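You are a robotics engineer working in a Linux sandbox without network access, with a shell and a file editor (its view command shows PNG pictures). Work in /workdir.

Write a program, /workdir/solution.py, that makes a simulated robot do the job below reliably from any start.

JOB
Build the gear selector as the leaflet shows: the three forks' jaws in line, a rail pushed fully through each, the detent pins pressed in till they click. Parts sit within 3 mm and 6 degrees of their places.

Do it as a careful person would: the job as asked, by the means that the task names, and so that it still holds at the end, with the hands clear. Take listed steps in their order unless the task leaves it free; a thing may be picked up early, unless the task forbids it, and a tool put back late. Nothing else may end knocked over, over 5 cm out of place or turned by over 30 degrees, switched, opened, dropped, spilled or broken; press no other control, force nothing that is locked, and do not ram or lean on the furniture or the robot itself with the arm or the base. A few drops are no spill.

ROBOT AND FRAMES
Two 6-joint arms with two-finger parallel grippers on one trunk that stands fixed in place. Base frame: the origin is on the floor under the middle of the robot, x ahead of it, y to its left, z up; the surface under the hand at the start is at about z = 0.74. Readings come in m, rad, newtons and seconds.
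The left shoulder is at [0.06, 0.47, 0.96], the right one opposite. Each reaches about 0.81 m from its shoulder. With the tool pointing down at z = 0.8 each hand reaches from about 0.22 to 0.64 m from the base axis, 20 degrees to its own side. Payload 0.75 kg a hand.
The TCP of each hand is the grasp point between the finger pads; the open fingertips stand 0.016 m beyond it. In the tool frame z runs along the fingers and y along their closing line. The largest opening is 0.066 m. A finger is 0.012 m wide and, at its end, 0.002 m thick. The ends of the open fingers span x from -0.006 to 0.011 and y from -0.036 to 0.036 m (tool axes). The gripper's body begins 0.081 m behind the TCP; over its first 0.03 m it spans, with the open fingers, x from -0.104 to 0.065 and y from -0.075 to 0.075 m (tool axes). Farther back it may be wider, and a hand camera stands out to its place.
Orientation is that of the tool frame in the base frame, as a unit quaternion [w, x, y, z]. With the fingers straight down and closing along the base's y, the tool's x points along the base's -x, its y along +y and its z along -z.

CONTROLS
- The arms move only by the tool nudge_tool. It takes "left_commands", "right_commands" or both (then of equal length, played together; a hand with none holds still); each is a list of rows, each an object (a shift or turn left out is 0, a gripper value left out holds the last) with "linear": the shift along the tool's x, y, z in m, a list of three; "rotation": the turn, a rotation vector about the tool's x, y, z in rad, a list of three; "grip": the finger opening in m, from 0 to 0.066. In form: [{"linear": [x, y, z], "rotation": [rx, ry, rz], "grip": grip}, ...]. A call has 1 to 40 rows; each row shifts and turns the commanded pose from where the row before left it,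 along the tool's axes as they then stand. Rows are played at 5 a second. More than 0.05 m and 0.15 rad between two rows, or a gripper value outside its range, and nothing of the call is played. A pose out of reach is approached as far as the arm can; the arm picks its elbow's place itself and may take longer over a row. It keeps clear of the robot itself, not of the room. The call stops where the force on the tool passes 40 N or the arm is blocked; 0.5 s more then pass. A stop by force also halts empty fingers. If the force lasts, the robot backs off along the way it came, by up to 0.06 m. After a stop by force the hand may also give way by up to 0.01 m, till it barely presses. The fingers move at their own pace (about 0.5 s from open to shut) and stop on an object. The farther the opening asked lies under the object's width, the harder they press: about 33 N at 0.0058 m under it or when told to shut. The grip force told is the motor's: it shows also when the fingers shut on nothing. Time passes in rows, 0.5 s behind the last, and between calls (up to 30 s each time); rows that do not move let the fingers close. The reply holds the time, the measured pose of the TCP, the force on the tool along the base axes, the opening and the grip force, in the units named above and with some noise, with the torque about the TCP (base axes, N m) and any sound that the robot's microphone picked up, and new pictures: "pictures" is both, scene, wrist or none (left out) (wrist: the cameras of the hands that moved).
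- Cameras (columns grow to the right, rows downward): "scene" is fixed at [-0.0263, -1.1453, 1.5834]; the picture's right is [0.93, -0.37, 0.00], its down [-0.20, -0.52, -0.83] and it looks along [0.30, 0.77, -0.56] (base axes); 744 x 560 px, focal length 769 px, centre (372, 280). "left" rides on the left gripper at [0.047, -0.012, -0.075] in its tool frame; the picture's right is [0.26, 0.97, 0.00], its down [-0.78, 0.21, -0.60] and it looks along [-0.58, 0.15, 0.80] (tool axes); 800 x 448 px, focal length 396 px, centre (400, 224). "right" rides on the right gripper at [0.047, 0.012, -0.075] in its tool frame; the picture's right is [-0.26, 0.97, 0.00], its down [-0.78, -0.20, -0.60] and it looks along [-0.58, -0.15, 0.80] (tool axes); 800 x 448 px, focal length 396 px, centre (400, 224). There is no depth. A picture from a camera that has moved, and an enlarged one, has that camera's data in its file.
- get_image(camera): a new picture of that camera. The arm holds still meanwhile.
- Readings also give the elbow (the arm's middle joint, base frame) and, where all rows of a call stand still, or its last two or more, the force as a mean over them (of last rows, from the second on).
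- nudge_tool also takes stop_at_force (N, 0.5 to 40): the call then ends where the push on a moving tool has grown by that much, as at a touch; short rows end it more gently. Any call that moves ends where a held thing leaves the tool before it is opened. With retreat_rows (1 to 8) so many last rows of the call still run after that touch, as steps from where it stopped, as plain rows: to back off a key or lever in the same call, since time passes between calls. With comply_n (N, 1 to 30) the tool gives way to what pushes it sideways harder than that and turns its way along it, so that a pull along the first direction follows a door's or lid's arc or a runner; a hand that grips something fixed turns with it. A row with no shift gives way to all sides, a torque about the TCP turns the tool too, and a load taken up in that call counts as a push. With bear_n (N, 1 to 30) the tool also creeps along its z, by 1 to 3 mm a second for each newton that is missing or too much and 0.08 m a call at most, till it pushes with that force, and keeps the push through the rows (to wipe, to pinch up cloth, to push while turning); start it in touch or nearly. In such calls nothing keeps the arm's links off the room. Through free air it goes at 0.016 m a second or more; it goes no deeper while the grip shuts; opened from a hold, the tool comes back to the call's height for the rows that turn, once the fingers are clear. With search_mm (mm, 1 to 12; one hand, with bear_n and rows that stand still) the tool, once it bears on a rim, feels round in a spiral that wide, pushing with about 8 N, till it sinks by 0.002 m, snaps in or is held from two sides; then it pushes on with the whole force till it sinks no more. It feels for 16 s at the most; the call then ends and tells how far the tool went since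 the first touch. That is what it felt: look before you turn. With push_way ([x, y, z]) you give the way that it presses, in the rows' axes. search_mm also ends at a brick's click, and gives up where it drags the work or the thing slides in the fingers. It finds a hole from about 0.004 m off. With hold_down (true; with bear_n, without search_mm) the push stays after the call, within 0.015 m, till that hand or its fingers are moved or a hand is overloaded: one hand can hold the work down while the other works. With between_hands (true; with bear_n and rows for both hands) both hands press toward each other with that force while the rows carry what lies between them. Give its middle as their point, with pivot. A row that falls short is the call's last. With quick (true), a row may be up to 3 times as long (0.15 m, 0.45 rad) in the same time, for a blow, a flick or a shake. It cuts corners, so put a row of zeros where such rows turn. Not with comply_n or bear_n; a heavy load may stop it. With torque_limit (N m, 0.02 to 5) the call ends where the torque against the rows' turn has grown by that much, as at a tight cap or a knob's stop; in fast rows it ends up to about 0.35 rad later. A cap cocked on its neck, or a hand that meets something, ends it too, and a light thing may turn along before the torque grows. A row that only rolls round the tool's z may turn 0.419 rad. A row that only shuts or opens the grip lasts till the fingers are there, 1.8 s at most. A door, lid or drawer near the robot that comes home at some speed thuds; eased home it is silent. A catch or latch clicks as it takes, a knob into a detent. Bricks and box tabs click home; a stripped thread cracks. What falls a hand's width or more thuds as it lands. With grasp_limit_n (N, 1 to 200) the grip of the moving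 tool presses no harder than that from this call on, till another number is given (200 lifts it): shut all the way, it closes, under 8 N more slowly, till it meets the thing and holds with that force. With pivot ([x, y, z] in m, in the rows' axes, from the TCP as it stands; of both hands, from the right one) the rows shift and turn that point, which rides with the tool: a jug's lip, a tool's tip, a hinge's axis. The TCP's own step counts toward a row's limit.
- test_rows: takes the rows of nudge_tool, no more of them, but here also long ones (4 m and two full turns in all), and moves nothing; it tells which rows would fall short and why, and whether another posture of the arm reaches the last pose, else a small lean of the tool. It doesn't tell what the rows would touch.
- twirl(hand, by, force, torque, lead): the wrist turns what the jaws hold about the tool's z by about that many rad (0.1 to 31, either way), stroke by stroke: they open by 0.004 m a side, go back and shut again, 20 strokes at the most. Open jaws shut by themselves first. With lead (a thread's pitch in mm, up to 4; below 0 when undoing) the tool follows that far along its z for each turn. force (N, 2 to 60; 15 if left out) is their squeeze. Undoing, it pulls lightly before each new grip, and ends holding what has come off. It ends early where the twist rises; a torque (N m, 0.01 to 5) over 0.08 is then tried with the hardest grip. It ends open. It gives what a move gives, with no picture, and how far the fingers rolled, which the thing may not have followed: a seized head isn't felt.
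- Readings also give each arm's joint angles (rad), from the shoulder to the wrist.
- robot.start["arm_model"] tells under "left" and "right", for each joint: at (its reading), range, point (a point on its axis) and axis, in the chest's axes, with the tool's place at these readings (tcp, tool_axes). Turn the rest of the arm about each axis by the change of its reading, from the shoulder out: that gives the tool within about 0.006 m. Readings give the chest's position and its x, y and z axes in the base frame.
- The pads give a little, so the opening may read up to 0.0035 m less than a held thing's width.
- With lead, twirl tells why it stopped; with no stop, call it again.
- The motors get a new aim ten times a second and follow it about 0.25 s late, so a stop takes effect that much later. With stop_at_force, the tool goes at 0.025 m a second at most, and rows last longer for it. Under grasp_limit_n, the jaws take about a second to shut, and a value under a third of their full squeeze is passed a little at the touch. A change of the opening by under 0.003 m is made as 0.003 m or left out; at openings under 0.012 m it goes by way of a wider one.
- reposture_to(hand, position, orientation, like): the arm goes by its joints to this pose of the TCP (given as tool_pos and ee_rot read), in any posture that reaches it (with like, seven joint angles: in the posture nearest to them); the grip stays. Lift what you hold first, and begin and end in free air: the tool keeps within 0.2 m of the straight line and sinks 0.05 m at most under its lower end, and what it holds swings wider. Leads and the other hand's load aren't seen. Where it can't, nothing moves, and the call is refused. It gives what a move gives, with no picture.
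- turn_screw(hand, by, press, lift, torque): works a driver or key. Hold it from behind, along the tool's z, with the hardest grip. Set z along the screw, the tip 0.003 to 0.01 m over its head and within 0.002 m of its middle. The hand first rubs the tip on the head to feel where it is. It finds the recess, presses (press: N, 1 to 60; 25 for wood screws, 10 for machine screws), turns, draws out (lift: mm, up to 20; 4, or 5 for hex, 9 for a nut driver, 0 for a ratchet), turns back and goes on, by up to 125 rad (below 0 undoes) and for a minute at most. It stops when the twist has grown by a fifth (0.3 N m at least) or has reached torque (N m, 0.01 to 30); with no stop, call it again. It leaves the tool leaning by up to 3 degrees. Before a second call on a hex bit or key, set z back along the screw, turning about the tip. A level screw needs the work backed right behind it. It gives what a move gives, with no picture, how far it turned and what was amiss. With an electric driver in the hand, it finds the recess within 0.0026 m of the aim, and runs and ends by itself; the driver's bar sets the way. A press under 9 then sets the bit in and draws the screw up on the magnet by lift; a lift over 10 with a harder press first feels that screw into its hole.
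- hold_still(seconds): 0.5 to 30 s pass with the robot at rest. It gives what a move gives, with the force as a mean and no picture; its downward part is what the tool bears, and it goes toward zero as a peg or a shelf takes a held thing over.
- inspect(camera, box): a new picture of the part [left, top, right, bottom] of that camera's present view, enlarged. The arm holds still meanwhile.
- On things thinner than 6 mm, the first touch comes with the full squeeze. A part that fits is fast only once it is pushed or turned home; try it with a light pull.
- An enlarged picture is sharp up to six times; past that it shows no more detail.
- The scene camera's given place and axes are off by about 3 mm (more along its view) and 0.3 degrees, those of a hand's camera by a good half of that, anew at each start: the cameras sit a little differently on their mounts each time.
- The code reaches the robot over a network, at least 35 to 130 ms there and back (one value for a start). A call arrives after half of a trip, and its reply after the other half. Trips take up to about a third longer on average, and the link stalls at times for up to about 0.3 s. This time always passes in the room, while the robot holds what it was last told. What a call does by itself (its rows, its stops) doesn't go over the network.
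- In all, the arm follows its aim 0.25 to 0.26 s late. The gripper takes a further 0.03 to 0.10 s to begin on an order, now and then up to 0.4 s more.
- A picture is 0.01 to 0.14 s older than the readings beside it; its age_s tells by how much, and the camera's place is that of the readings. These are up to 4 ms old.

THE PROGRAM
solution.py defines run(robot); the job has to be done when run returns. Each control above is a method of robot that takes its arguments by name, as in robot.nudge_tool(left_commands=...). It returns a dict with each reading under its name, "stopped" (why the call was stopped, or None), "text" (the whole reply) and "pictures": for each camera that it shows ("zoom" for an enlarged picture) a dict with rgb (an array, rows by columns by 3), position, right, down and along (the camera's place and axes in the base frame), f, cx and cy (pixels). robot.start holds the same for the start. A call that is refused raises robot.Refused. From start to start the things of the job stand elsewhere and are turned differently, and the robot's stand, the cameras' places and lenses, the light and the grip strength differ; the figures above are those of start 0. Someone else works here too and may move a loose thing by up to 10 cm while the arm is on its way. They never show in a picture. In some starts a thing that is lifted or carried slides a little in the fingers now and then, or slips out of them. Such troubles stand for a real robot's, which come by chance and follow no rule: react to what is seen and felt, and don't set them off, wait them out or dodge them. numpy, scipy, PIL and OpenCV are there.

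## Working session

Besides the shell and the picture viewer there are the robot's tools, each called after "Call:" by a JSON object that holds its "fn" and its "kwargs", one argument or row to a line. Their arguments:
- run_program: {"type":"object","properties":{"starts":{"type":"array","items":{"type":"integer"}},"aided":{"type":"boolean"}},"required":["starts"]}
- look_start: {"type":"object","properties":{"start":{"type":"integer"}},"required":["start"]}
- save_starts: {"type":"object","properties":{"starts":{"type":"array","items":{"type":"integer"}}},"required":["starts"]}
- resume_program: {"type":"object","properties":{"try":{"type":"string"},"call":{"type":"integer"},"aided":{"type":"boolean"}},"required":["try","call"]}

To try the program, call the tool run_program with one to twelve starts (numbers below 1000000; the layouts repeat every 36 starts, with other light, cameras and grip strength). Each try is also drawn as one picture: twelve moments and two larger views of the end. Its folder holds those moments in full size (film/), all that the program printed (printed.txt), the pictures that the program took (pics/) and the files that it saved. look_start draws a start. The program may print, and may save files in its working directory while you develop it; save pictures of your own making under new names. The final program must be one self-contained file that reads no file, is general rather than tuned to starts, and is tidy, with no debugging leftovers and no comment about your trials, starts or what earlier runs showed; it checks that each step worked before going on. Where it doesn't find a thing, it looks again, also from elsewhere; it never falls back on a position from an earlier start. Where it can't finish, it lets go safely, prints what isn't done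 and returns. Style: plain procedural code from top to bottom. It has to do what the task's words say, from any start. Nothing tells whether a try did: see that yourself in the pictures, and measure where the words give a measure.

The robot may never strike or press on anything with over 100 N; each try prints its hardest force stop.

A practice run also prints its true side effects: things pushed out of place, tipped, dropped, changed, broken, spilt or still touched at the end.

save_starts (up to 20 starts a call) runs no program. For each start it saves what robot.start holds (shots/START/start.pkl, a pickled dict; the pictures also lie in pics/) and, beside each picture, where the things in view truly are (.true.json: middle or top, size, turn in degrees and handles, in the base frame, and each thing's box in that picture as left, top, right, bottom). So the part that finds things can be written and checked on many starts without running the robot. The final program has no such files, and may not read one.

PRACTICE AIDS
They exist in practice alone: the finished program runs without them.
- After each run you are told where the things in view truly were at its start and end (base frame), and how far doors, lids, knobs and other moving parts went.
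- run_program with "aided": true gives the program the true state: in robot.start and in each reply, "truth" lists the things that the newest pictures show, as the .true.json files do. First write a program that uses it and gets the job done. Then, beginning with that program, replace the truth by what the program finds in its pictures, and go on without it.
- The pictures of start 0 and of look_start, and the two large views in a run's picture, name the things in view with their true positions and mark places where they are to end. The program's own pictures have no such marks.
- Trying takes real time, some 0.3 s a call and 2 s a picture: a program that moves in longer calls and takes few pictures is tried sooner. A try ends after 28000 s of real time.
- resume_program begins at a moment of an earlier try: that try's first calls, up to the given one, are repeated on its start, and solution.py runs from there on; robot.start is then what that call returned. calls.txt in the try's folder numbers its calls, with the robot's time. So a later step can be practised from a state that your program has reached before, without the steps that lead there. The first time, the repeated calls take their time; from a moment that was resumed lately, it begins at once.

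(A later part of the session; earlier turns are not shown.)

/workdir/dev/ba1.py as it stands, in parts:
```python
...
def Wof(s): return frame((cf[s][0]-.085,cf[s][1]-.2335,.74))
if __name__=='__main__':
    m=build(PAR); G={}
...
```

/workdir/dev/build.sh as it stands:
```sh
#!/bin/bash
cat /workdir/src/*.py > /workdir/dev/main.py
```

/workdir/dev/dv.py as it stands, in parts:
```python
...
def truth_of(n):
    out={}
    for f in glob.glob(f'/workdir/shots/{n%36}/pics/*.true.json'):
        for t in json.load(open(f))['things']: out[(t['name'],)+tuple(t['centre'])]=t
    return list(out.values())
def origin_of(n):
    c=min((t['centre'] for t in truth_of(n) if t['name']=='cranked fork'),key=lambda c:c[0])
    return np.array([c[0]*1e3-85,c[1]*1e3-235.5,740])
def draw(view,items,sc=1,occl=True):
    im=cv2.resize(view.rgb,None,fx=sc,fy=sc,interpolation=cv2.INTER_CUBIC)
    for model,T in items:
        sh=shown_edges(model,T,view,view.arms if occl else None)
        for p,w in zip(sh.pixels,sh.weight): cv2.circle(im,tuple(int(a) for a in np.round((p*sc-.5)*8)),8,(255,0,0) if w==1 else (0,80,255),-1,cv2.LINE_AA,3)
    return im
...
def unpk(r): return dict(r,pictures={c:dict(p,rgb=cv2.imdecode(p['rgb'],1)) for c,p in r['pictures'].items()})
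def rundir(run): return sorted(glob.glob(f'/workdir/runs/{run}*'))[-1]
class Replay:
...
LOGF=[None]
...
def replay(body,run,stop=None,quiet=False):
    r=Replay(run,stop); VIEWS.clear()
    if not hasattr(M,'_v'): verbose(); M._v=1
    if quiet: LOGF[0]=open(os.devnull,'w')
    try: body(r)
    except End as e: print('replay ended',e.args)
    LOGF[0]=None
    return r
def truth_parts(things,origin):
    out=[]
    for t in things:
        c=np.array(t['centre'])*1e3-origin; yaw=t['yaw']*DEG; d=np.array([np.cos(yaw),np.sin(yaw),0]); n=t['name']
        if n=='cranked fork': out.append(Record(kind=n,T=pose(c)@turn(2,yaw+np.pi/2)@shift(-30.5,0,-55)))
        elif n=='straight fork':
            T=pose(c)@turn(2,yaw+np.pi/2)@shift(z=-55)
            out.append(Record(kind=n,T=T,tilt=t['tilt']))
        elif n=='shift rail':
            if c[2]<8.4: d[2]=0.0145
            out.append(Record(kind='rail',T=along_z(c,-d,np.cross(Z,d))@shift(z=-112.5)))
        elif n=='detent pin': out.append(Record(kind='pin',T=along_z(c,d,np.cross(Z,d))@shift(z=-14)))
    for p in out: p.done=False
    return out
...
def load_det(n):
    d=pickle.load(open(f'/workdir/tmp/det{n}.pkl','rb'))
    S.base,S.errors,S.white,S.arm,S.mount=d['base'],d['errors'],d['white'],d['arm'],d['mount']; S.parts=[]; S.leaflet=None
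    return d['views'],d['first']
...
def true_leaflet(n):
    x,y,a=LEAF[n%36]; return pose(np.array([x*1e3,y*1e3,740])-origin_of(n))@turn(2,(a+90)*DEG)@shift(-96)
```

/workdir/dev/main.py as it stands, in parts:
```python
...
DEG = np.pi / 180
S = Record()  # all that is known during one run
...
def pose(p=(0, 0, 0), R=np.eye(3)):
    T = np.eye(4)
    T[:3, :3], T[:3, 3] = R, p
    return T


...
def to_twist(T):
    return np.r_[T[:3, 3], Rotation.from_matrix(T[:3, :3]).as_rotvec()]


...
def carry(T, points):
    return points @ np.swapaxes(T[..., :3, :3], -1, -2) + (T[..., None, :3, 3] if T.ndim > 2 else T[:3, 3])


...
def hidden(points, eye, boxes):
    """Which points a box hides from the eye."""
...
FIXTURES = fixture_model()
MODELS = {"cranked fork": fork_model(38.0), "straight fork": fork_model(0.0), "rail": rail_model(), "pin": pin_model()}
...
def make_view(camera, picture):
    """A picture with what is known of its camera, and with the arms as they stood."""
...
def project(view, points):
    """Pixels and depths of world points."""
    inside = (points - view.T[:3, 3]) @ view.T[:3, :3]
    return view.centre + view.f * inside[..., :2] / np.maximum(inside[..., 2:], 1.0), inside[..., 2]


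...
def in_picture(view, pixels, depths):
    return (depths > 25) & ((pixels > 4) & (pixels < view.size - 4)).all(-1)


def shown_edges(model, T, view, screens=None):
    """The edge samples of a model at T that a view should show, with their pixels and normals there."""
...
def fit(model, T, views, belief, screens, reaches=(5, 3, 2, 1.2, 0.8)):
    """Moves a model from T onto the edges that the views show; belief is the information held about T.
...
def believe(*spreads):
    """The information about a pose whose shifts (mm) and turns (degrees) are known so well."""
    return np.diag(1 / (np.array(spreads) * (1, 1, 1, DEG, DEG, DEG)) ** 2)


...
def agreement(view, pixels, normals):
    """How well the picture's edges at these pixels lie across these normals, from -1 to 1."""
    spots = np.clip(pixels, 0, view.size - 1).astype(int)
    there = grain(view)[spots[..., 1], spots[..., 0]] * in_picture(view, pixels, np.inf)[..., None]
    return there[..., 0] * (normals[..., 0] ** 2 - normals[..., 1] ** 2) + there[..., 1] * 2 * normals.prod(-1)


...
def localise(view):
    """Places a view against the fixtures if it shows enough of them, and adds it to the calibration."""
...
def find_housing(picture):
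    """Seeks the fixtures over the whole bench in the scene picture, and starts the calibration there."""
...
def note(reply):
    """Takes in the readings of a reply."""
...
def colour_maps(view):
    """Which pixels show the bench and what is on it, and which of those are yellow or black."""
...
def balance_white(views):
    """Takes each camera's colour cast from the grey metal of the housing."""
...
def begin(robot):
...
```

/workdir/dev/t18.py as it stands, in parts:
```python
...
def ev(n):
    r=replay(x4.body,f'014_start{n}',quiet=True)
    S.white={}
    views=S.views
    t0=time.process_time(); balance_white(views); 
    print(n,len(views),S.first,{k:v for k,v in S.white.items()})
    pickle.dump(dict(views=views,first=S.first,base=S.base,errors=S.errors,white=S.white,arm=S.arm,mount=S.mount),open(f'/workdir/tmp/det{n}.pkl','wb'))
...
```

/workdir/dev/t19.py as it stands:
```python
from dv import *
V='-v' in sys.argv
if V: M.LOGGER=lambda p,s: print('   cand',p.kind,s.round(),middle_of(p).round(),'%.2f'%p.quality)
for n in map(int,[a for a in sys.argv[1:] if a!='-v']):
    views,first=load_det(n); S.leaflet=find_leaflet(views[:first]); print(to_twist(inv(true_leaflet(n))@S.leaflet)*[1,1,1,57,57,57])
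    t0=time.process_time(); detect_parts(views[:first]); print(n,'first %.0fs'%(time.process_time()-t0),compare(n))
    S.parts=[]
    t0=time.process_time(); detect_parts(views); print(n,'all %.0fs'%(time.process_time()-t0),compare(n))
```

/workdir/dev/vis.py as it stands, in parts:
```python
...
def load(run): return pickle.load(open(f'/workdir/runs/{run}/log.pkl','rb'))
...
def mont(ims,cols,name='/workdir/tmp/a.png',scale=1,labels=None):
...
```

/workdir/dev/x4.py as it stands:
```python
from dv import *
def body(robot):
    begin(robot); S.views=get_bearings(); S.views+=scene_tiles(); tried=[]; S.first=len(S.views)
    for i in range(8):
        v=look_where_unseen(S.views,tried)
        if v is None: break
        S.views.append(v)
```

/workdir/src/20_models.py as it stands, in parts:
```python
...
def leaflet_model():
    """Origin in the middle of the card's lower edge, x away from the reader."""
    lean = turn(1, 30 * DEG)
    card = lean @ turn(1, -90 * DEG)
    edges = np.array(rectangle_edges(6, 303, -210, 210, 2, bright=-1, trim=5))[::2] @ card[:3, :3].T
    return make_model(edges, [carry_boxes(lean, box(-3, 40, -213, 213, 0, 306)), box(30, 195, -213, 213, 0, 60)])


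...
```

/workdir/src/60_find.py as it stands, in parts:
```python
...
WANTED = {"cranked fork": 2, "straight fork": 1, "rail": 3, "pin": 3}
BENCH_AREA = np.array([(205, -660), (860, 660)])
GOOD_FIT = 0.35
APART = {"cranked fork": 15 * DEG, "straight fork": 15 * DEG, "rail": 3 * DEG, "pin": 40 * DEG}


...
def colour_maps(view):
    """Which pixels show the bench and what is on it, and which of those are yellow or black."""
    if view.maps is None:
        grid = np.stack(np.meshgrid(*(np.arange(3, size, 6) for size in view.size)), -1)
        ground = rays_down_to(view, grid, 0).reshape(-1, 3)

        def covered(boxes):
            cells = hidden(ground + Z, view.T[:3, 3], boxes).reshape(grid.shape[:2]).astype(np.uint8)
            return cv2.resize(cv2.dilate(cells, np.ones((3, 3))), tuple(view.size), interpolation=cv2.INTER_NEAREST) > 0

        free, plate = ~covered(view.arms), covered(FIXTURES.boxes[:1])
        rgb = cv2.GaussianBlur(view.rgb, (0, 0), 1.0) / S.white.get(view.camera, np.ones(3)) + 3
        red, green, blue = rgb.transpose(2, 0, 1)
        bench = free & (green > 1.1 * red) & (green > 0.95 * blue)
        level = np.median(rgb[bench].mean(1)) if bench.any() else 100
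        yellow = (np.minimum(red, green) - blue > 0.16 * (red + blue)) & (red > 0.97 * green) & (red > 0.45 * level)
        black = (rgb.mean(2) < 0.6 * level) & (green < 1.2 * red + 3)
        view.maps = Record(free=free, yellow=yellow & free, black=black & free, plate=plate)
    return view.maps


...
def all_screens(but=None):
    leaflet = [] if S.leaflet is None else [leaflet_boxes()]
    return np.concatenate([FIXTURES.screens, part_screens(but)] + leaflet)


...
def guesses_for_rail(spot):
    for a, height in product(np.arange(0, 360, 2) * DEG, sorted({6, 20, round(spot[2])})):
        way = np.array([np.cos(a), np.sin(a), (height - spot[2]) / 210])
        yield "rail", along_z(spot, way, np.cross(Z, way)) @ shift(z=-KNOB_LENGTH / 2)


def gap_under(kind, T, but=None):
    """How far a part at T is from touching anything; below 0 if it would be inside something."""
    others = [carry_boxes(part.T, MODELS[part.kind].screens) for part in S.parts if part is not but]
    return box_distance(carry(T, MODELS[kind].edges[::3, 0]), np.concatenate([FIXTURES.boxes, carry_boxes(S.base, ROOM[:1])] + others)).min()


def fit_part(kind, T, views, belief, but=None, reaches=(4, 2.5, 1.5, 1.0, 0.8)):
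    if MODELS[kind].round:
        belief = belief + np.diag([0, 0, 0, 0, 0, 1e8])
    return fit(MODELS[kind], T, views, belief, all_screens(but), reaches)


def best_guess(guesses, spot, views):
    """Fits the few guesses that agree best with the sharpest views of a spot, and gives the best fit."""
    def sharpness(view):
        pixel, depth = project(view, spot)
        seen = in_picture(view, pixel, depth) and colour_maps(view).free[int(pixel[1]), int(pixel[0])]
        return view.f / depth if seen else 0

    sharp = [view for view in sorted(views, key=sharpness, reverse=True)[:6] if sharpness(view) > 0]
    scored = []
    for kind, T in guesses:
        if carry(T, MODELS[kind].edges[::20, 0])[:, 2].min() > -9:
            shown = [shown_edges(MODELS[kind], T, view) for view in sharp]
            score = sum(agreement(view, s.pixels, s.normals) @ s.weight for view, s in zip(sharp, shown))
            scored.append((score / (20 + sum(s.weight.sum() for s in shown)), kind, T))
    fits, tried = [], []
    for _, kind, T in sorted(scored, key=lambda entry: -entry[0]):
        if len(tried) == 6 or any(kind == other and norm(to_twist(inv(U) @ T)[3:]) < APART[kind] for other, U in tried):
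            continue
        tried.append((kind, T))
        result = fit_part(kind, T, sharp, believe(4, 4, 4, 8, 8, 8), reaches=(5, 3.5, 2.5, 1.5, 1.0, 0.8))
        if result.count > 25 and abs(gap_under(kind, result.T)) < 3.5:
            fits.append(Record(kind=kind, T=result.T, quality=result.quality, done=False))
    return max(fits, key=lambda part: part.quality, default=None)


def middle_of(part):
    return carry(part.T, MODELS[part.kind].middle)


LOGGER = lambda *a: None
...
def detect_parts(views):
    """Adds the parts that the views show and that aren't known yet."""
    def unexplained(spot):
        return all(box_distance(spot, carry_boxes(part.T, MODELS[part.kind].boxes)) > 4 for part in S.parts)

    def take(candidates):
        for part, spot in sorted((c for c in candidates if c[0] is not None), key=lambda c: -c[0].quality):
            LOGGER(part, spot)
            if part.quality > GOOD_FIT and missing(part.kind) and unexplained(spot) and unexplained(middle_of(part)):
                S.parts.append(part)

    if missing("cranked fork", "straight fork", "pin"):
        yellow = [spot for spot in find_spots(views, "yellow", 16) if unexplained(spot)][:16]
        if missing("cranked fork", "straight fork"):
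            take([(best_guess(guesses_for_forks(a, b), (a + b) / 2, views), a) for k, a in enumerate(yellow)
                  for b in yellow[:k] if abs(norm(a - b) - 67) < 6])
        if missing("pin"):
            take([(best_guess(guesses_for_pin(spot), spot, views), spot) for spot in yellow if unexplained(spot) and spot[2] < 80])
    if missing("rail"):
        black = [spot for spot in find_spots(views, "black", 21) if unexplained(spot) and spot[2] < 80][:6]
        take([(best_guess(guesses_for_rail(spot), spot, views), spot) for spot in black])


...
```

```bash
cd /workdir; sed -i 's/box(-3, 40, -213/box(-1, 40, -213/' src/20_models.py; dev/build.sh; cd dev; export OMP_NUM_THREADS=1 OPENBLAS_NUM_THREADS=1; (python t19.py 0 8 10 > ../tmp/o1 2>&1 & python t19.py 14 21 29 > ../tmp/o2 2>&1; wait); cat ../tmp/o1 ../tmp/o2
```

```text
[-1.59  0.34 -0.54  0.04 -0.04  0.05]
0 first 26s cra 0.4/1 q0.50 | str 1.3/0 q0.56 | cra 0.5/0 q0.54 | rai 1.6/0 q0.55 | rai MISSING@[  26. -334.    7.] | rai 1.1/0 q0.56 | pin 0.4/1 q0.59 | pin 0.1/2 q0.68 | pin 6.1/90 q0.65
0 all 27s cra 0.5/1 q0.48 | str 1.1/0 q0.51 | cra 0.5/0 q0.54 | rai 1.3/0 q0.49 | rai MISSING@[  26. -334.    7.] | rai 1.2/0 q0.57 | pin 0.4/1 q0.61 | pin 0.5/1 q0.62 | pin 6.2/90 q0.65
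[-2.19 -1.26 -0.59  0.05  0.05  0.27]
8 first 25s cra 0.5/0 q0.46 | str 0.3/0 q0.48 | cra 0.6/0 q0.46 | rai 0.2/0 q0.43 | rai 0.4/0 q0.46 | rai 0.8/3 q0.54 | pin 0.8/0 q0.62 | pin 0.6/2 q0.56 | pin 0.5/2 q0.58
8 all 28s cra 0.5/0 q0.47 | str 0.3/1 q0.43 | cra 0.6/0 q0.46 | rai 0.3/0 q0.38 | rai 0.4/0 q0.43 | rai 1.3/2 q0.49 | pin 0.8/0 q0.62 | pin 0.5/2 q0.55 | pin 0.5/2 q0.58
[-1.33 -0.13  0.   -0.05  0.08  0.24]
10 first 24s cra 0.8/0 q0.56 | str 0.5/76 q0.64 | cra 0.7/0 q0.54 | rai 0.6/0 q0.51 | rai MISSING@[  46. -238.    7.] | rai 3.9/2 q0.60 | pin MISSING@[-88. 309.   9.] | pin 6.6/172 q0.46 | pin 0.9/1 q0.61 | EXTRA rai@[513. 430.  12.] q0.42
10 all 21s cra 1.0/0 q0.57 | str MISSING@[-21. 314.  29.] | cra 0.7/0 q0.54 | rai 0.6/0 q0.54 | rai MISSING@[  46. -238.    7.] | rai 3.9/2 q0.60 | pin 0.6/1 q0.59 | pin 6.6/173 q0.45 | pin 0.9/1 q0.63 | EXTRA rai@[513. 430.  12.] q0.42
[-2.23  0.49 -0.77  0.06  0.02 -0.03]
14 first 25s cra 0.7/0 q0.54 | str 0.3/0 q0.57 | cra 0.6/0 q0.54 | rai 1.1/0 q0.74 | rai 0.3/2 q0.53 | rai MISSING@[ 172. -270.   22.] | pin 7.7/168 q0.44 | pin 0.8/2 q0.60 | pin 5.0/175 q0.40
14 all 25s cra 0.6/0 q0.54 | str 0.3/0 q0.56 | cra 0.6/0 q0.51 | rai 1.2/0 q0.67 | rai 0.6/2 q0.54 | rai MISSING@[ 172. -270.   22.] | pin 3.0/2 q0.64 | pin 0.7/2 q0.61 | pin 4.7/172 q0.41
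[-1.   -1.6  -0.48  0.07 -0.05  0.61]
21 first 23s cra 0.7/0 q0.54 | str 0.5/0 q0.47 | cra 0.8/1 q0.46 | rai MISSING@[  45. -340.   10.] | rai MISSING@[ 130. -270.   22.] | rai 1.1/0 q0.48 | pin 0.8/5 q0.43 | pin 0.7/3 q0.64 | pin 0.5/2 q0.46 | EXTRA rai@[504. 488.  14.] q0.57
21 all 24s cra 0.7/0 q0.54 | str 0.6/0 q0.45 | cra 0.7/1 q0.46 | rai MISSING@[  45. -340.   10.] | rai MISSING@[ 130. -270.   22.] | rai 0.7/0 q0.41 | pin 0.7/10 q0.36 | pin 0.2/1 q0.58 | pin 1.7/9 q0.43 | EXTRA rai@[505. 449.  13.] q0.52 | EXTRA rai@[524. 392.   8.] q0.46
[-2.3  -0.87 -0.55  0.06  0.03 -0.09]
29 first 25s cra 0.5/0 q0.52 | str 0.4/0 q0.47 | cra 0.5/0 q0.53 | rai 0.1/0 q0.44 | rai 0.5/0 q0.47 | rai 0.6/4 q0.51 | pin 0.4/0 q0.58 | pin 1.1/1 q0.65 | pin 6.4/35 q0.35
29 all 23s cra 0.5/0 q0.51 | str 0.4/0 q0.47 | cra 0.4/0 q0.51 | rai 0.3/0 q0.48 | rai 0.3/0 q0.50 | rai 0.6/4 q0.51 | pin 0.6/1 q0.60 | pin 1.1/1 q0.66 | pin MISSING@[-81. 272.   9.]
```

```bash
cd /workdir; cat > dev/t23.py <<'EOF'
from dv import *
# crops of the sharpest views of a place
def crops(n,c,r=22,num=5,parts=()):
    views,first=load_det(n); c=np.array(c,float); S.leaflet=true_leaflet(n)
    sc=[(v.f/project(v,c)[1] if in_picture(v,*project(v,c)) and not hidden(c[None],v.T[:3,3],v.arms)[0] else 0,k) for k,v in enumerate(views)]
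    ims=[]
    for s,k in sorted(sc)[::-1][:num]:
        v=views[k]; 
        if s==0: ims.append(np.zeros((240,240,3))); continue
        u=project(v,c)[0]; h=int(r*s); m=colour_maps(v); a=v.rgb.copy()
        im=cv2.resize(cv2.getRectSubPix(a,(2*h,2*h),tuple(map(float,u))),(240,240),interpolation=cv2.INTER_CUBIC)
        for mask,col in((m.yellow,(255,0,0)),(m.black,(255,0,255))):
            mm=cv2.resize(cv2.getRectSubPix(mask.astype(np.uint8)*255,(2*h,2*h),tuple(map(float,u))),(240,240))>127
            cs,_=cv2.findContours(mm.astype(np.uint8),cv2.RETR_LIST,cv2.CHAIN_APPROX_NONE); cv2.drawContours(im,cs,-1,col,1)
        cv2.putText(im,'%d:%d %s %.1f'%(n,k,v.camera,s),(2,14),0,.5,(255,255,0)); ims.append(im)
    return ims
if __name__=='__main__':
    tp=lambda n,k:[p for p in truth_parts(truth_of(n),origin_of(n)) if p.kind==k]
    ims=[]
    for n,k,i in((0,'pin',2),(10,'pin',1),(14,'pin',2),(29,'pin',2),(0,'rail',1),(14,'rail',2),(21,'rail',1)):
        p=tp(n,k)[i]; c=carry(p.T,12*Z); print(n,k,c,p.T[:3,2]); ims+=crops(n,c,22 if k=='pin' else 35,6)
    mont(ims,6)
    print([t for t in truth_of(0) if t['name']=='detent pin'])
EOF
cd dev; python t23.py
```

```text
0 pin [ -28.95 -139.05    9.  ] [ 0.97 -0.22  0.  ]
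10 pin [99.8  11.62  9.  ] [-0.9   0.44  0.  ]
14 pin [-94.83 -56.69   9.  ] [ 0.91 -0.41  0.  ]
29 pin [-80.15 273.86   9.  ] [0.57 0.82 0.  ]
0 rail [  90.59 -411.48    8.46] [-0.64  0.77 -0.01]
14 rail [ 172. -371.   22.] [-0.  1.  0.]
21 rail [ 130. -371.   22.] [-0.  1.  0.]
[{'name': 'detent pin', 'centre': [0.304, -0.05, 0.749], 'size': [0.018, 0.018, 0.028], 'yaw': 27.0, 'tilt': 90, 'foot_top_z': [0.74, 0.758], 'box': [262, 0, 286, 23]}, {'name': 'detent pin', 'centre': [0.47, 0.264, 0.749], 'size': [0.018, 0.018, 0.028], 'yaw': -72.0, 'tilt': 90, 'foot_top_z': [0.74, 0.758], 'box': [515, 235, 524, 245]}, {'name': 'detent pin', 'centre': [0.393, -0.249, 0.749], 'size': [0.018, 0.018, 0.028], 'yaw': -13.0, 'tilt': 90, 'foot_top_z': [0.738, 0.759], 'box': [11, 33, 38, 60]}]
```

View /workdir/tmp/a.png

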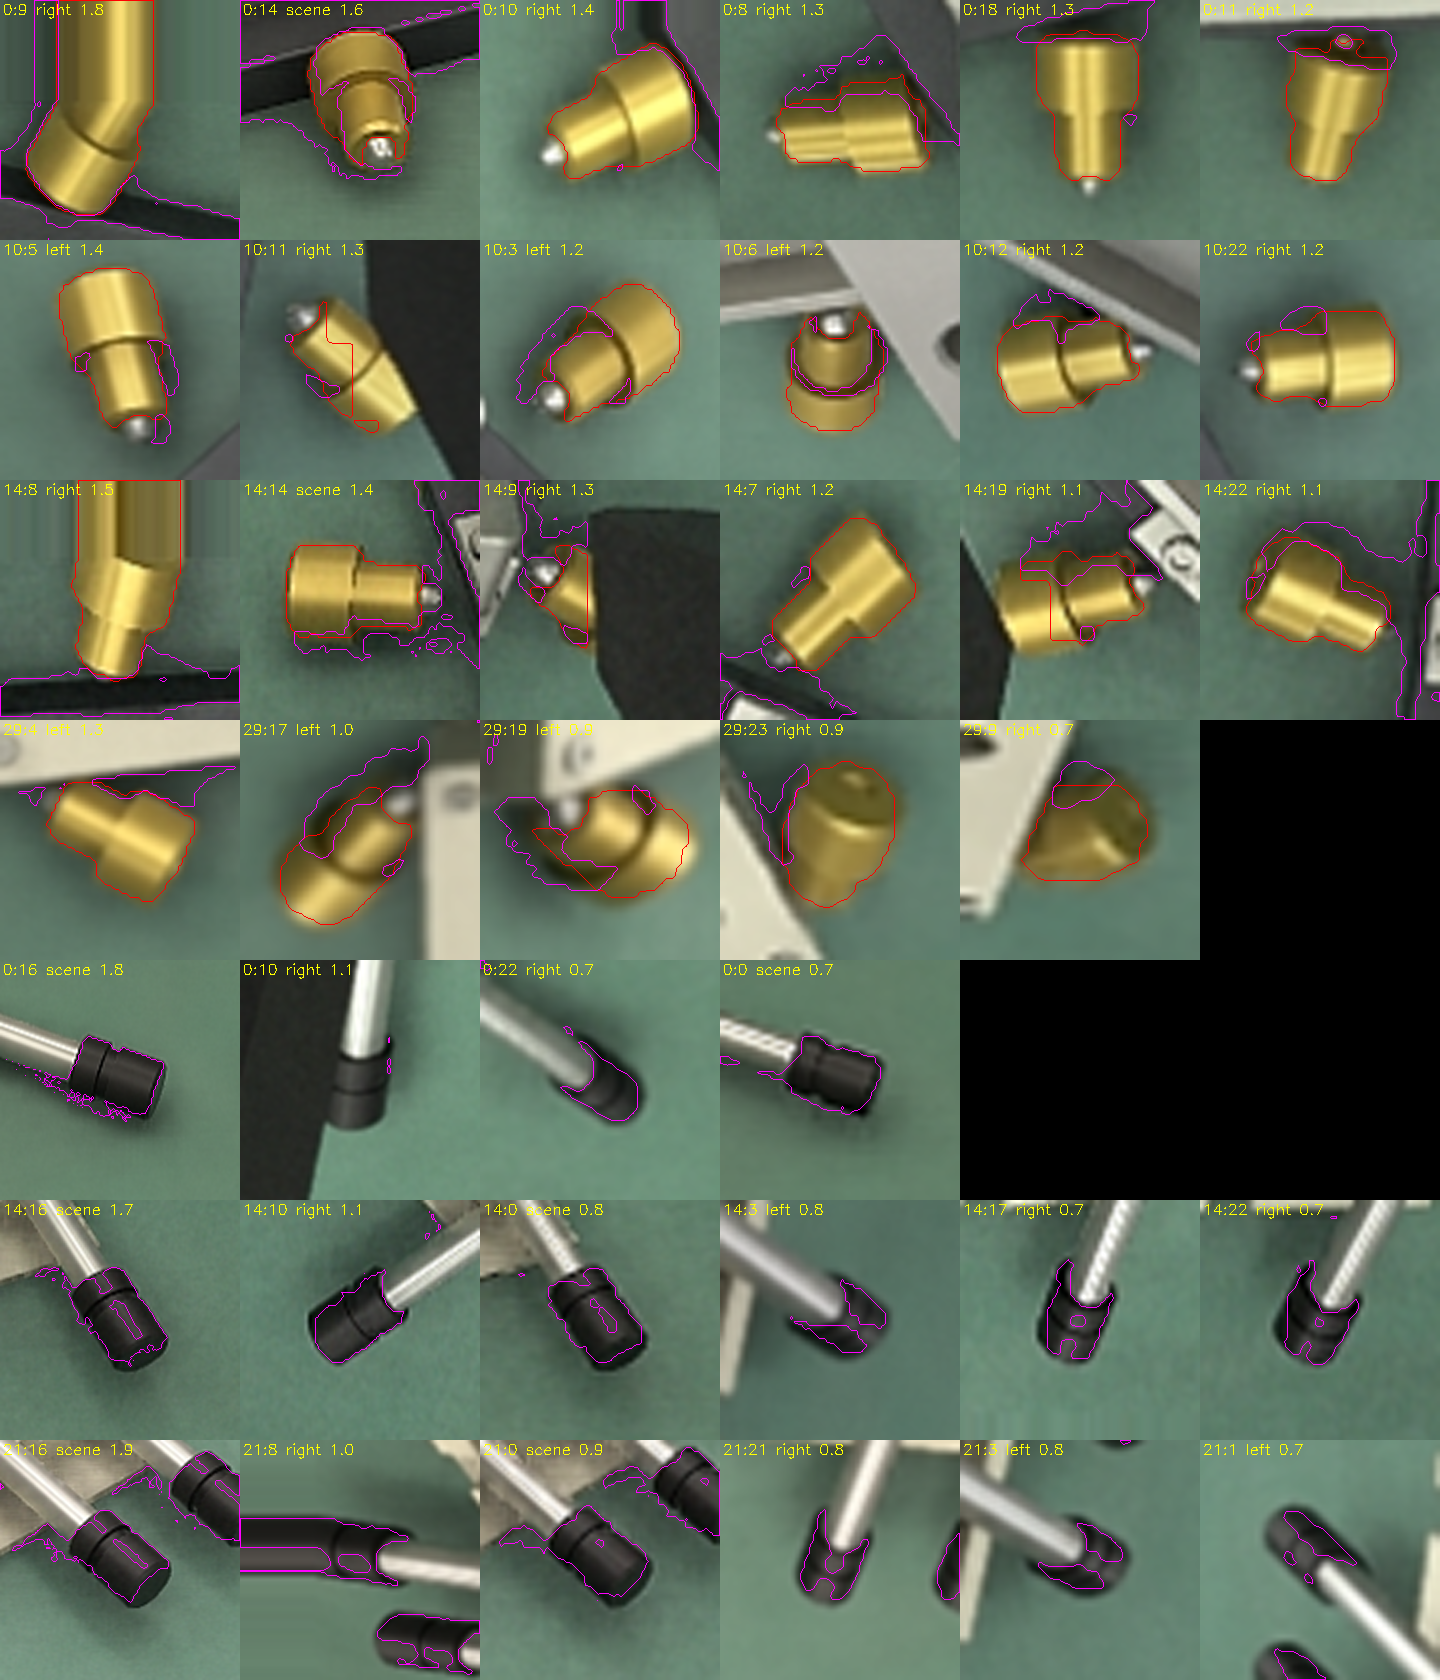

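```bash
cd /workdir; python - <<'EOF'
p='src/60_find.py'; s=open(p).read()
s=s.replace("""        black = (rgb.mean(2) < 0.6 * level) & (green < 1.2 * red + 3)
""","""        black = (rgb.mean(2) < 0.75 * level) & (green < 1.14 * red + 2) & ~yellow
        black = cv2.morphologyEx(black.astype(np.uint8), cv2.MORPH_CLOSE, np.ones((4, 4))) > 0
""").replace("(860, 660)","(790, 660)")
a=s.index('def best_guess'); b=s.index('def middle_of')
s=s[:a]+'''NUDGES = np.array(list(product(np.arange(-4, 5, 2), np.arange(-4, 5, 2), (-2.5, 0, 2.5))))


def rough_fit(kind, T, views):
    """How well a guess agrees with the views after the best small shift, and the guess so shifted."""
    sparse = Record(edges=MODELS[kind].edges[::THINNING[kind]])
    score, total = 0, 20 / THINNING[kind]
    for view in views:
        shown = shown_edges(sparse, T, view)
        moved = project(view, T[:3, 3] + NUDGES)[0] - project(view, T[:3, 3])[0]
        score = score + agreement(view, shown.pixels + moved[:, None], shown.normals) @ shown.weight
        total += shown.weight.sum()
    return score.max() / total, kind, pose(NUDGES[score.argmax()]) @ T


def best_guess(guesses, spot, views):
    """Fits the few guesses that agree best with the sharpest views of a spot, and gives the best fit."""
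    def sharpness(view):
        pixel, depth = project(view, spot)
        seen = in_picture(view, pixel, depth) and not hidden(spot[None], view.T[:3, 3], np.concatenate([view.arms, screens]))[0]
        return view.f / depth if seen else 0

    screens = all_screens()
    sharp = [view for view in sorted(views, key=sharpness, reverse=True)[:6] if sharpness(view) > 0]
    scored = [rough_fit(kind, T, sharp[:4]) for kind, T in guesses if sharp and carry(T, MODELS[kind].edges[::20, 0])[:, 2].min() > -9]
    fits, tried = [], []
    for score, kind, T in sorted(scored, key=lambda entry: -entry[0]):
        if len(tried) == 5 or score < 0.1 or any(kind == other and norm(to_twist(inv(U) @ T)[3:]) < APART[kind] for other, U in tried):
            continue
        tried.append((kind, T))
        result = fit_part(kind, T, sharp, believe(3, 3, 3, 8, 8, 8), reaches=(3.5, 2.5, 1.5, 1.0, 0.8))
        LOGGER(kind, spot, score, result, gap_under(kind, result.T))
        if result.count > 25 and abs(gap_under(kind, result.T)) < 3.5:
            fits.append(Record(kind=kind, T=result.T, quality=result.quality, done=False))
    return max(fits, key=lambda part: part.quality, default=None)


'''+s[b:]
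s=s.replace("            LOGGER(part, spot)\n","").replace("GOOD_FIT = 0.35\n","GOOD_FIT = 0.35\nTHINNING = {\"cranked fork\": 3, \"straight fork\": 3, \"rail\": 3, \"pin\": 1}\n")
s=s.replace("spot[2] < 80][:6]","spot[2] < 80][:10]").replace("np.arange(0, 360, 2) * DEG, sorted({6, 20, round(spot[2])})","np.arange(0, 360, 1.5) * DEG, (6, 20)")
open(p,'w').write(s)
EOF
dev/build.sh; sed -i "s/^if V: .*/if V: M.LOGGER=lambda k,s,sc,r,g: print('   cand',k,s.round(),carry(r.T,MODELS[k].middle).round(),r.T[:3,2],'rough %.2f q %.2f n %d gap %.1f'%(sc,r.quality,r.count,g))/" dev/t19.py;  cd dev; export OMP_NUM_THREADS=1 OPENBLAS_NUM_THREADS=1; (python t19.py 0 8 10 > ../tmp/o1 2>&1 & python t19.py 14 21 29 > ../tmp/o2 2>&1; wait); cat ../tmp/o1 ../tmp/o2 | grep -v '^\['
```

```text
0 first 27s cra 0.4/0 q0.53 | str 1.3/0 q0.60 | cra 0.5/0 q0.54 | rai 1.5/0 q0.53 | rai MISSING@[  26. -334.    7.] | rai 1.8/1 q0.50 | pin 0.4/1 q0.59 | pin 0.1/2 q0.68 | pin 6.1/90 q0.65
0 all 29s cra 0.3/0 q0.54 | str 1.1/0 q0.51 | cra 0.5/0 q0.54 | rai 1.5/0 q0.50 | rai 0.7/0 q0.54 | rai 1.2/0 q0.57 | pin 0.4/1 q0.61 | pin 0.5/1 q0.62 | pin 6.1/90 q0.65
8 first 26s cra 0.5/0 q0.45 | str 0.3/0 q0.48 | cra 0.7/0 q0.46 | rai MISSING@[  88. -270.   22.] | rai 0.4/0 q0.46 | rai 0.6/3 q0.49 | pin 0.8/0 q0.62 | pin 0.6/2 q0.56 | pin 0.5/1 q0.58 | EXTRA rai@[441. 288.  36.] q0.48
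8 all 29s cra 0.5/0 q0.47 | str 0.3/1 q0.43 | cra 0.7/0 q0.46 | rai MISSING@[  88. -270.   22.] | rai 0.4/0 q0.44 | rai 1.1/2 q0.45 | pin 0.8/0 q0.62 | pin 0.5/2 q0.55 | pin 0.5/1 q0.58 | EXTRA rai@[441. 288.  36.] q0.48
10 first 27s cra 0.8/0 q0.56 | str 0.5/76 q0.64 | cra 0.7/0 q0.54 | rai 0.6/0 q0.51 | rai 11.5/6 q0.44 | rai 4.0/2 q0.60 | pin 0.4/2 q0.60 | pin 0.6/2 q0.66 | pin 0.9/1 q0.61
10 all 27s cra 1.0/0 q0.57 | str MISSING@[-21. 314.  29.] | cra 0.7/0 q0.54 | rai 6.0/3 q0.47 | rai 7.0/4 q0.42 | rai 6.1/3 q0.59 | pin 0.3/2 q0.59 | pin 0.6/1 q0.65 | pin 0.9/1 q0.63
14 first 27s cra 0.8/0 q0.54 | str 0.3/0 q0.51 | cra 0.6/0 q0.54 | rai 1.1/0 q0.70 | rai 5.0/1 q0.43 | rai 1.0/0 q0.47 | pin 1.1/3 q0.66 | pin 0.8/2 q0.60 | pin 0.5/2 q0.63
14 all 27s cra 0.6/0 q0.54 | str 0.3/0 q0.56 | cra 0.6/0 q0.51 | rai 1.1/0 q0.68 | rai 0.6/2 q0.54 | rai MISSING@[ 172. -270.   22.] | pin 1.1/3 q0.66 | pin 0.7/1 q0.63 | pin 0.5/2 q0.66
21 first 26s cra 0.7/0 q0.56 | str 0.5/0 q0.47 | cra 0.8/1 q0.46 | rai 2.7/0 q0.45 | rai 0.4/0 q0.45 | rai 1.1/0 q0.48 | pin 0.7/2 q0.46 | pin 0.5/2 q0.64 | pin 0.4/1 q0.47
21 all 28s cra 0.7/0 q0.56 | str 0.6/0 q0.45 | cra 0.6/1 q0.43 | rai 3.0/0 q0.41 | rai 5.5/3 q0.36 | rai 3.4/2 q0.39 | pin 0.3/1 q0.46 | pin 0.2/1 q0.56 | pin 3.6/2 q0.44
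29 first 28s cra 0.5/0 q0.52 | str 0.4/0 q0.47 | cra 0.5/0 q0.53 | rai 0.2/0 q0.45 | rai 0.3/0 q0.47 | rai 0.6/4 q0.51 | pin 0.5/0 q0.58 | pin 0.9/6 q0.60 | pin 0.6/1 q0.60
29 all 25s cra 0.5/0 q0.51 | str 0.4/0 q0.47 | cra 0.4/0 q0.51 | rai 1.9/1 q0.40 | rai 0.3/0 q0.50 | rai 0.6/4 q0.51 | pin 0.5/0 q0.60 | pin 0.9/1 q0.68 | pin 0.7/2 q0.60
```

```bash
cd /workdir; cat > dev/t24.py <<'EOF'
from dv import *
import x4
n=int(sys.argv[1]); LOGF[0]=None
r=replay(x4.body,f'014_start{n}')
balance_white(S.views); views=S.views
pickle.dump(dict(views=views,first=S.first,base=S.base,errors=S.errors,white=S.white,arm=S.arm,mount=S.mount),open(f'/workdir/tmp/det{n}.pkl','wb'))
tp=truth_parts(truth_of(n),origin_of(n))
mont([draw(v,[(FIXTURES,np.eye(4))]+[(MODELS[p.kind],p.T) for p in tp]) for v in views[17:]],2,scale=1)
EOF
cd dev; python t24.py 21 | tail -14
```

```text
view 0 scene q 0.69 n 2070 corr 3.3mm 0.30deg
view 1 left q 0.55 n 2006 corr 12.5mm 2.14deg
view 2 left q 0.53 n 1669 corr 1.2mm 0.81deg
view 3 left q 0.60 n 1686 corr 2.9mm 0.41deg
view 4 left q 0.63 n 1540 corr 0.5mm 0.06deg
view 5 left q 0.55 n 1727 corr 1.2mm 0.05deg
view 6 left q 0.56 n 1458 corr 0.2mm 0.06deg
view 7 right q 0.56 n 2031 corr 4.4mm 1.42deg
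view 8 right q 0.38 n 1636 corr 3.4mm 0.63deg
view 9 right q 0.53 n 1836 corr 1.7mm 0.16deg
view 10 right q 0.63 n 687 corr 0.4mm 0.16deg
replay ended (26, 'reposture_to')Traceback (most recent call last):
  File "/workdir/dev/t24.py", line 5, in <module>
    balance_white(S.views); views=S.views
                  ^^^^^^^
AttributeError: 'types.SimpleNamespace' object has no attribute 'views'
```

View /workdir/tmp/a.png

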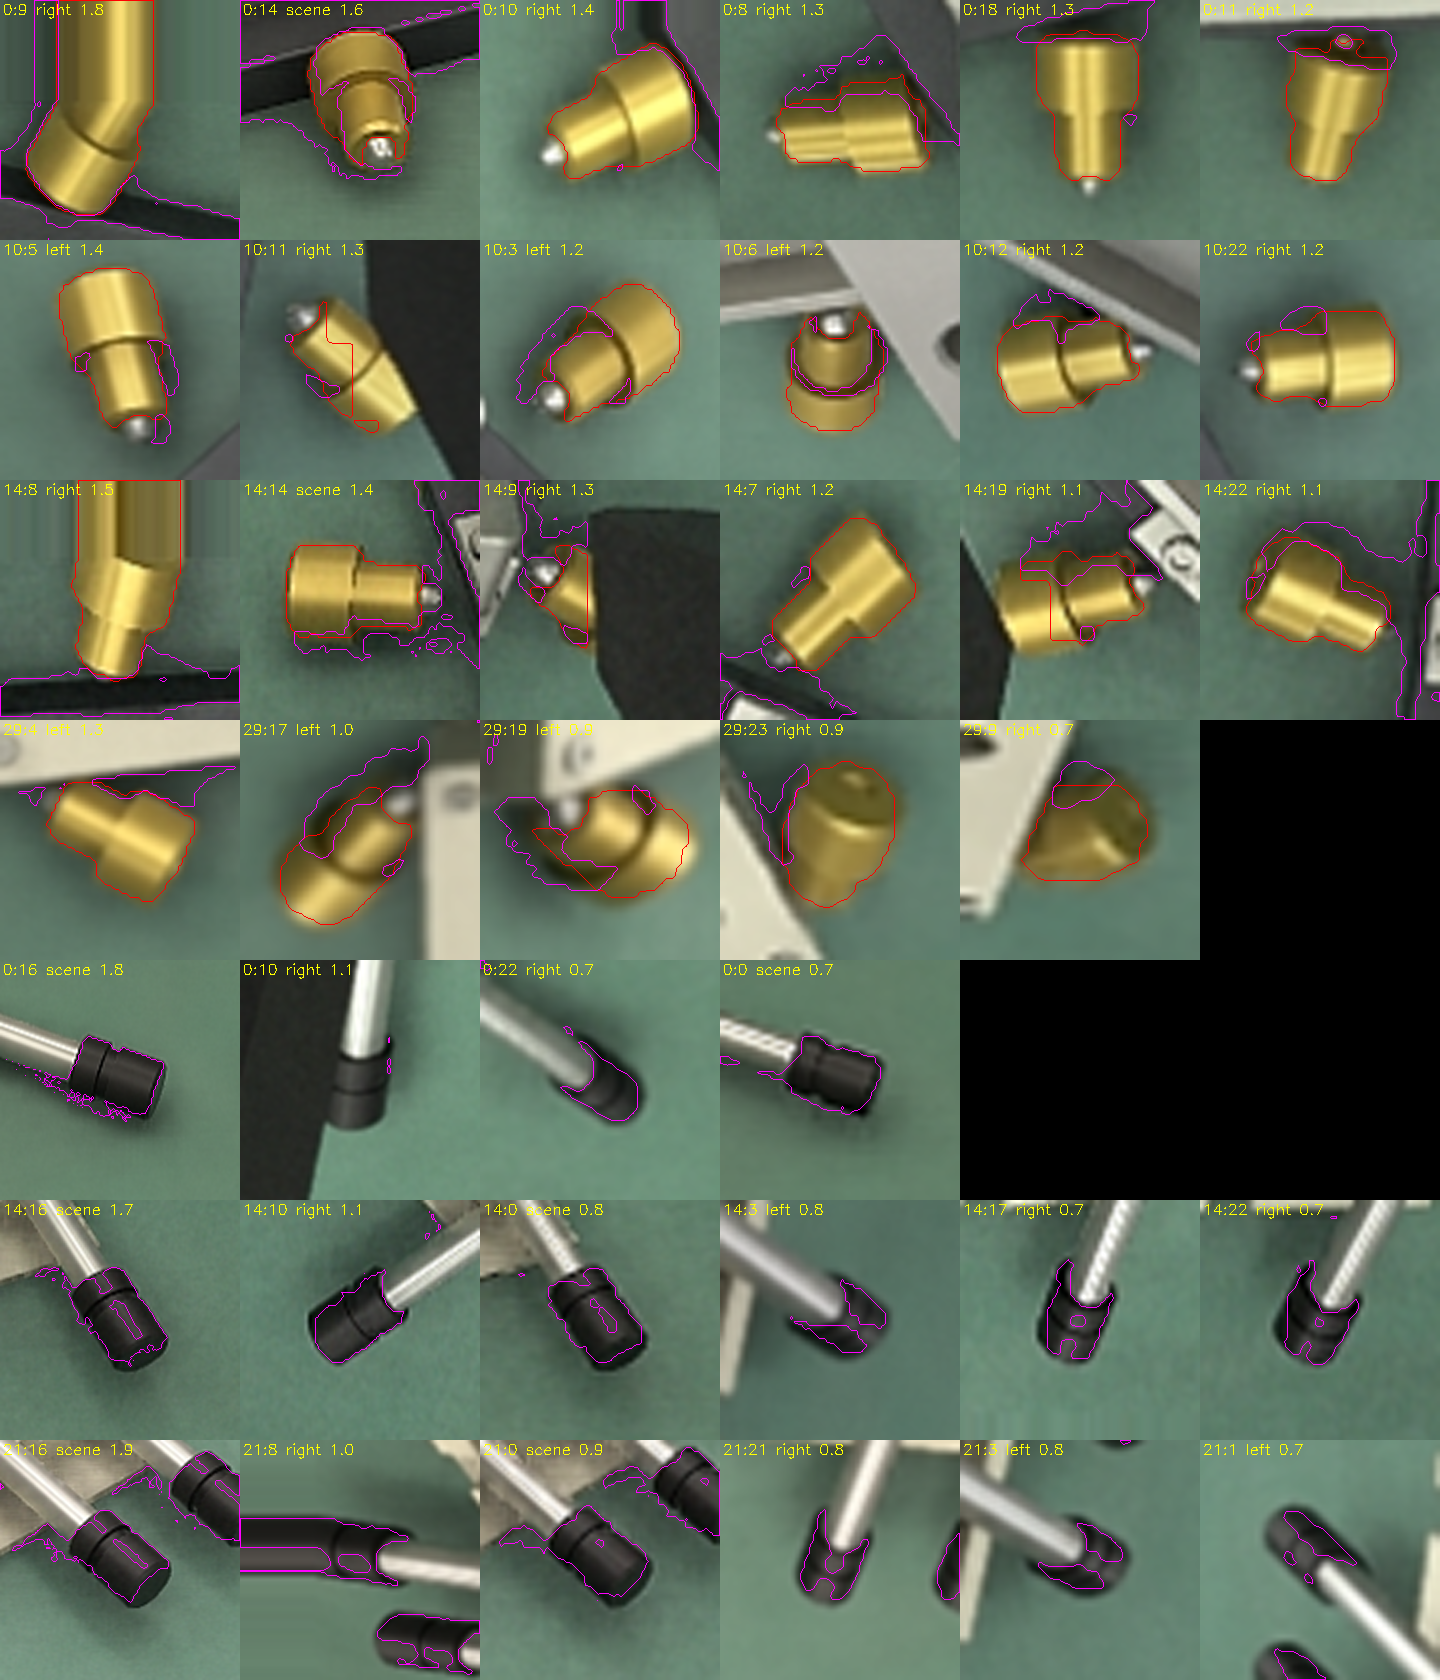

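```bash
cd /workdir; cat >> dev/dv.py <<'EOF'
def views_of(run,stop=None,log=False,hook=None):
    """re-localise every picture of a run, whatever the moves were"""
    d=pickle.load(open(rundir(run)+'/rec.pkl','rb')); begin(Replay(start=unpk(d['start']))); out=[]
    for i,(name,k,r) in enumerate(d['calls'][:stop]):
        if not isinstance(r,dict): continue
        if 'left_opening' in r: note(r)
        if r.get('pictures'):
            r=unpk(r)
            for c,p in r['pictures'].items():
                cam=k['camera'] if c=='zoom' else c
                if S.base is None: v=find_housing(p)
                else:
                    v=make_view(cam,p); T0=v.T; v=M.localise(v); dd=to_twist(inv(T0)@v.T)
                    if log: print(len(out),'call',i,cam,'q %.2f n %d corr %.1fmm %.2fdeg'%(v.quality,v.count,norm(dd[:3]),norm(dd[3:])/DEG))
                v.call=i; out.append(v)
                if hook: hook(v,len(out)-1)
    return out
EOF
cat > dev/t24.py <<'EOF'
from dv import *
for n in map(int,sys.argv[1:]):
    views=views_of(f'014_start{n}',log=len(sys.argv)==2)
    balance_white(views)
    pickle.dump(dict(views=views,first=17,base=S.base,errors=S.errors,white=S.white,arm=S.arm,mount=S.mount),open(f'/workdir/tmp/det{n}.pkl','wb'))
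tp=truth_parts(truth_of(n),origin_of(n))
mont([draw(v,[(FIXTURES,np.eye(4))]+[(MODELS[p.kind],p.T) for p in tp]) for v in views[17:]],2,scale=.9)
EOF
cd dev; python t24.py 21 | tail -14
```

```text
12 call 28 right q 0.49 n 1483 corr 1.6mm 0.11deg
13 call 30 scene q 0.69 n 2031 corr 0.5mm 0.04deg
14 call 31 scene q 0.66 n 933 corr 0.1mm 0.02deg
15 call 32 scene q 0.66 n 1284 corr 1.0mm 0.05deg
16 call 33 scene q 0.83 n 24 corr 0.0mm 0.00deg
17 call 34 scene q 0.69 n 513 corr 0.6mm 0.08deg
18 call 36 left q 0.00 n 0 corr 0.0mm 0.00deg
19 call 39 left q 0.53 n 170 corr 1.7mm 0.09deg
20 call 41 left q 0.63 n 524 corr 1.1mm 0.05deg
21 call 44 right q 0.51 n 1541 corr 1.6mm 0.08deg
22 call 47 right q 0.47 n 1051 corr 0.1mm 0.23deg
23 call 49 right q 0.55 n 1212 corr 1.8mm 0.09deg
24 call 52 right q 0.57 n 1854 corr 2.3mm 0.14deg
25 call 54 right q 0.56 n 1766 corr 1.1mm 0.03deg
```

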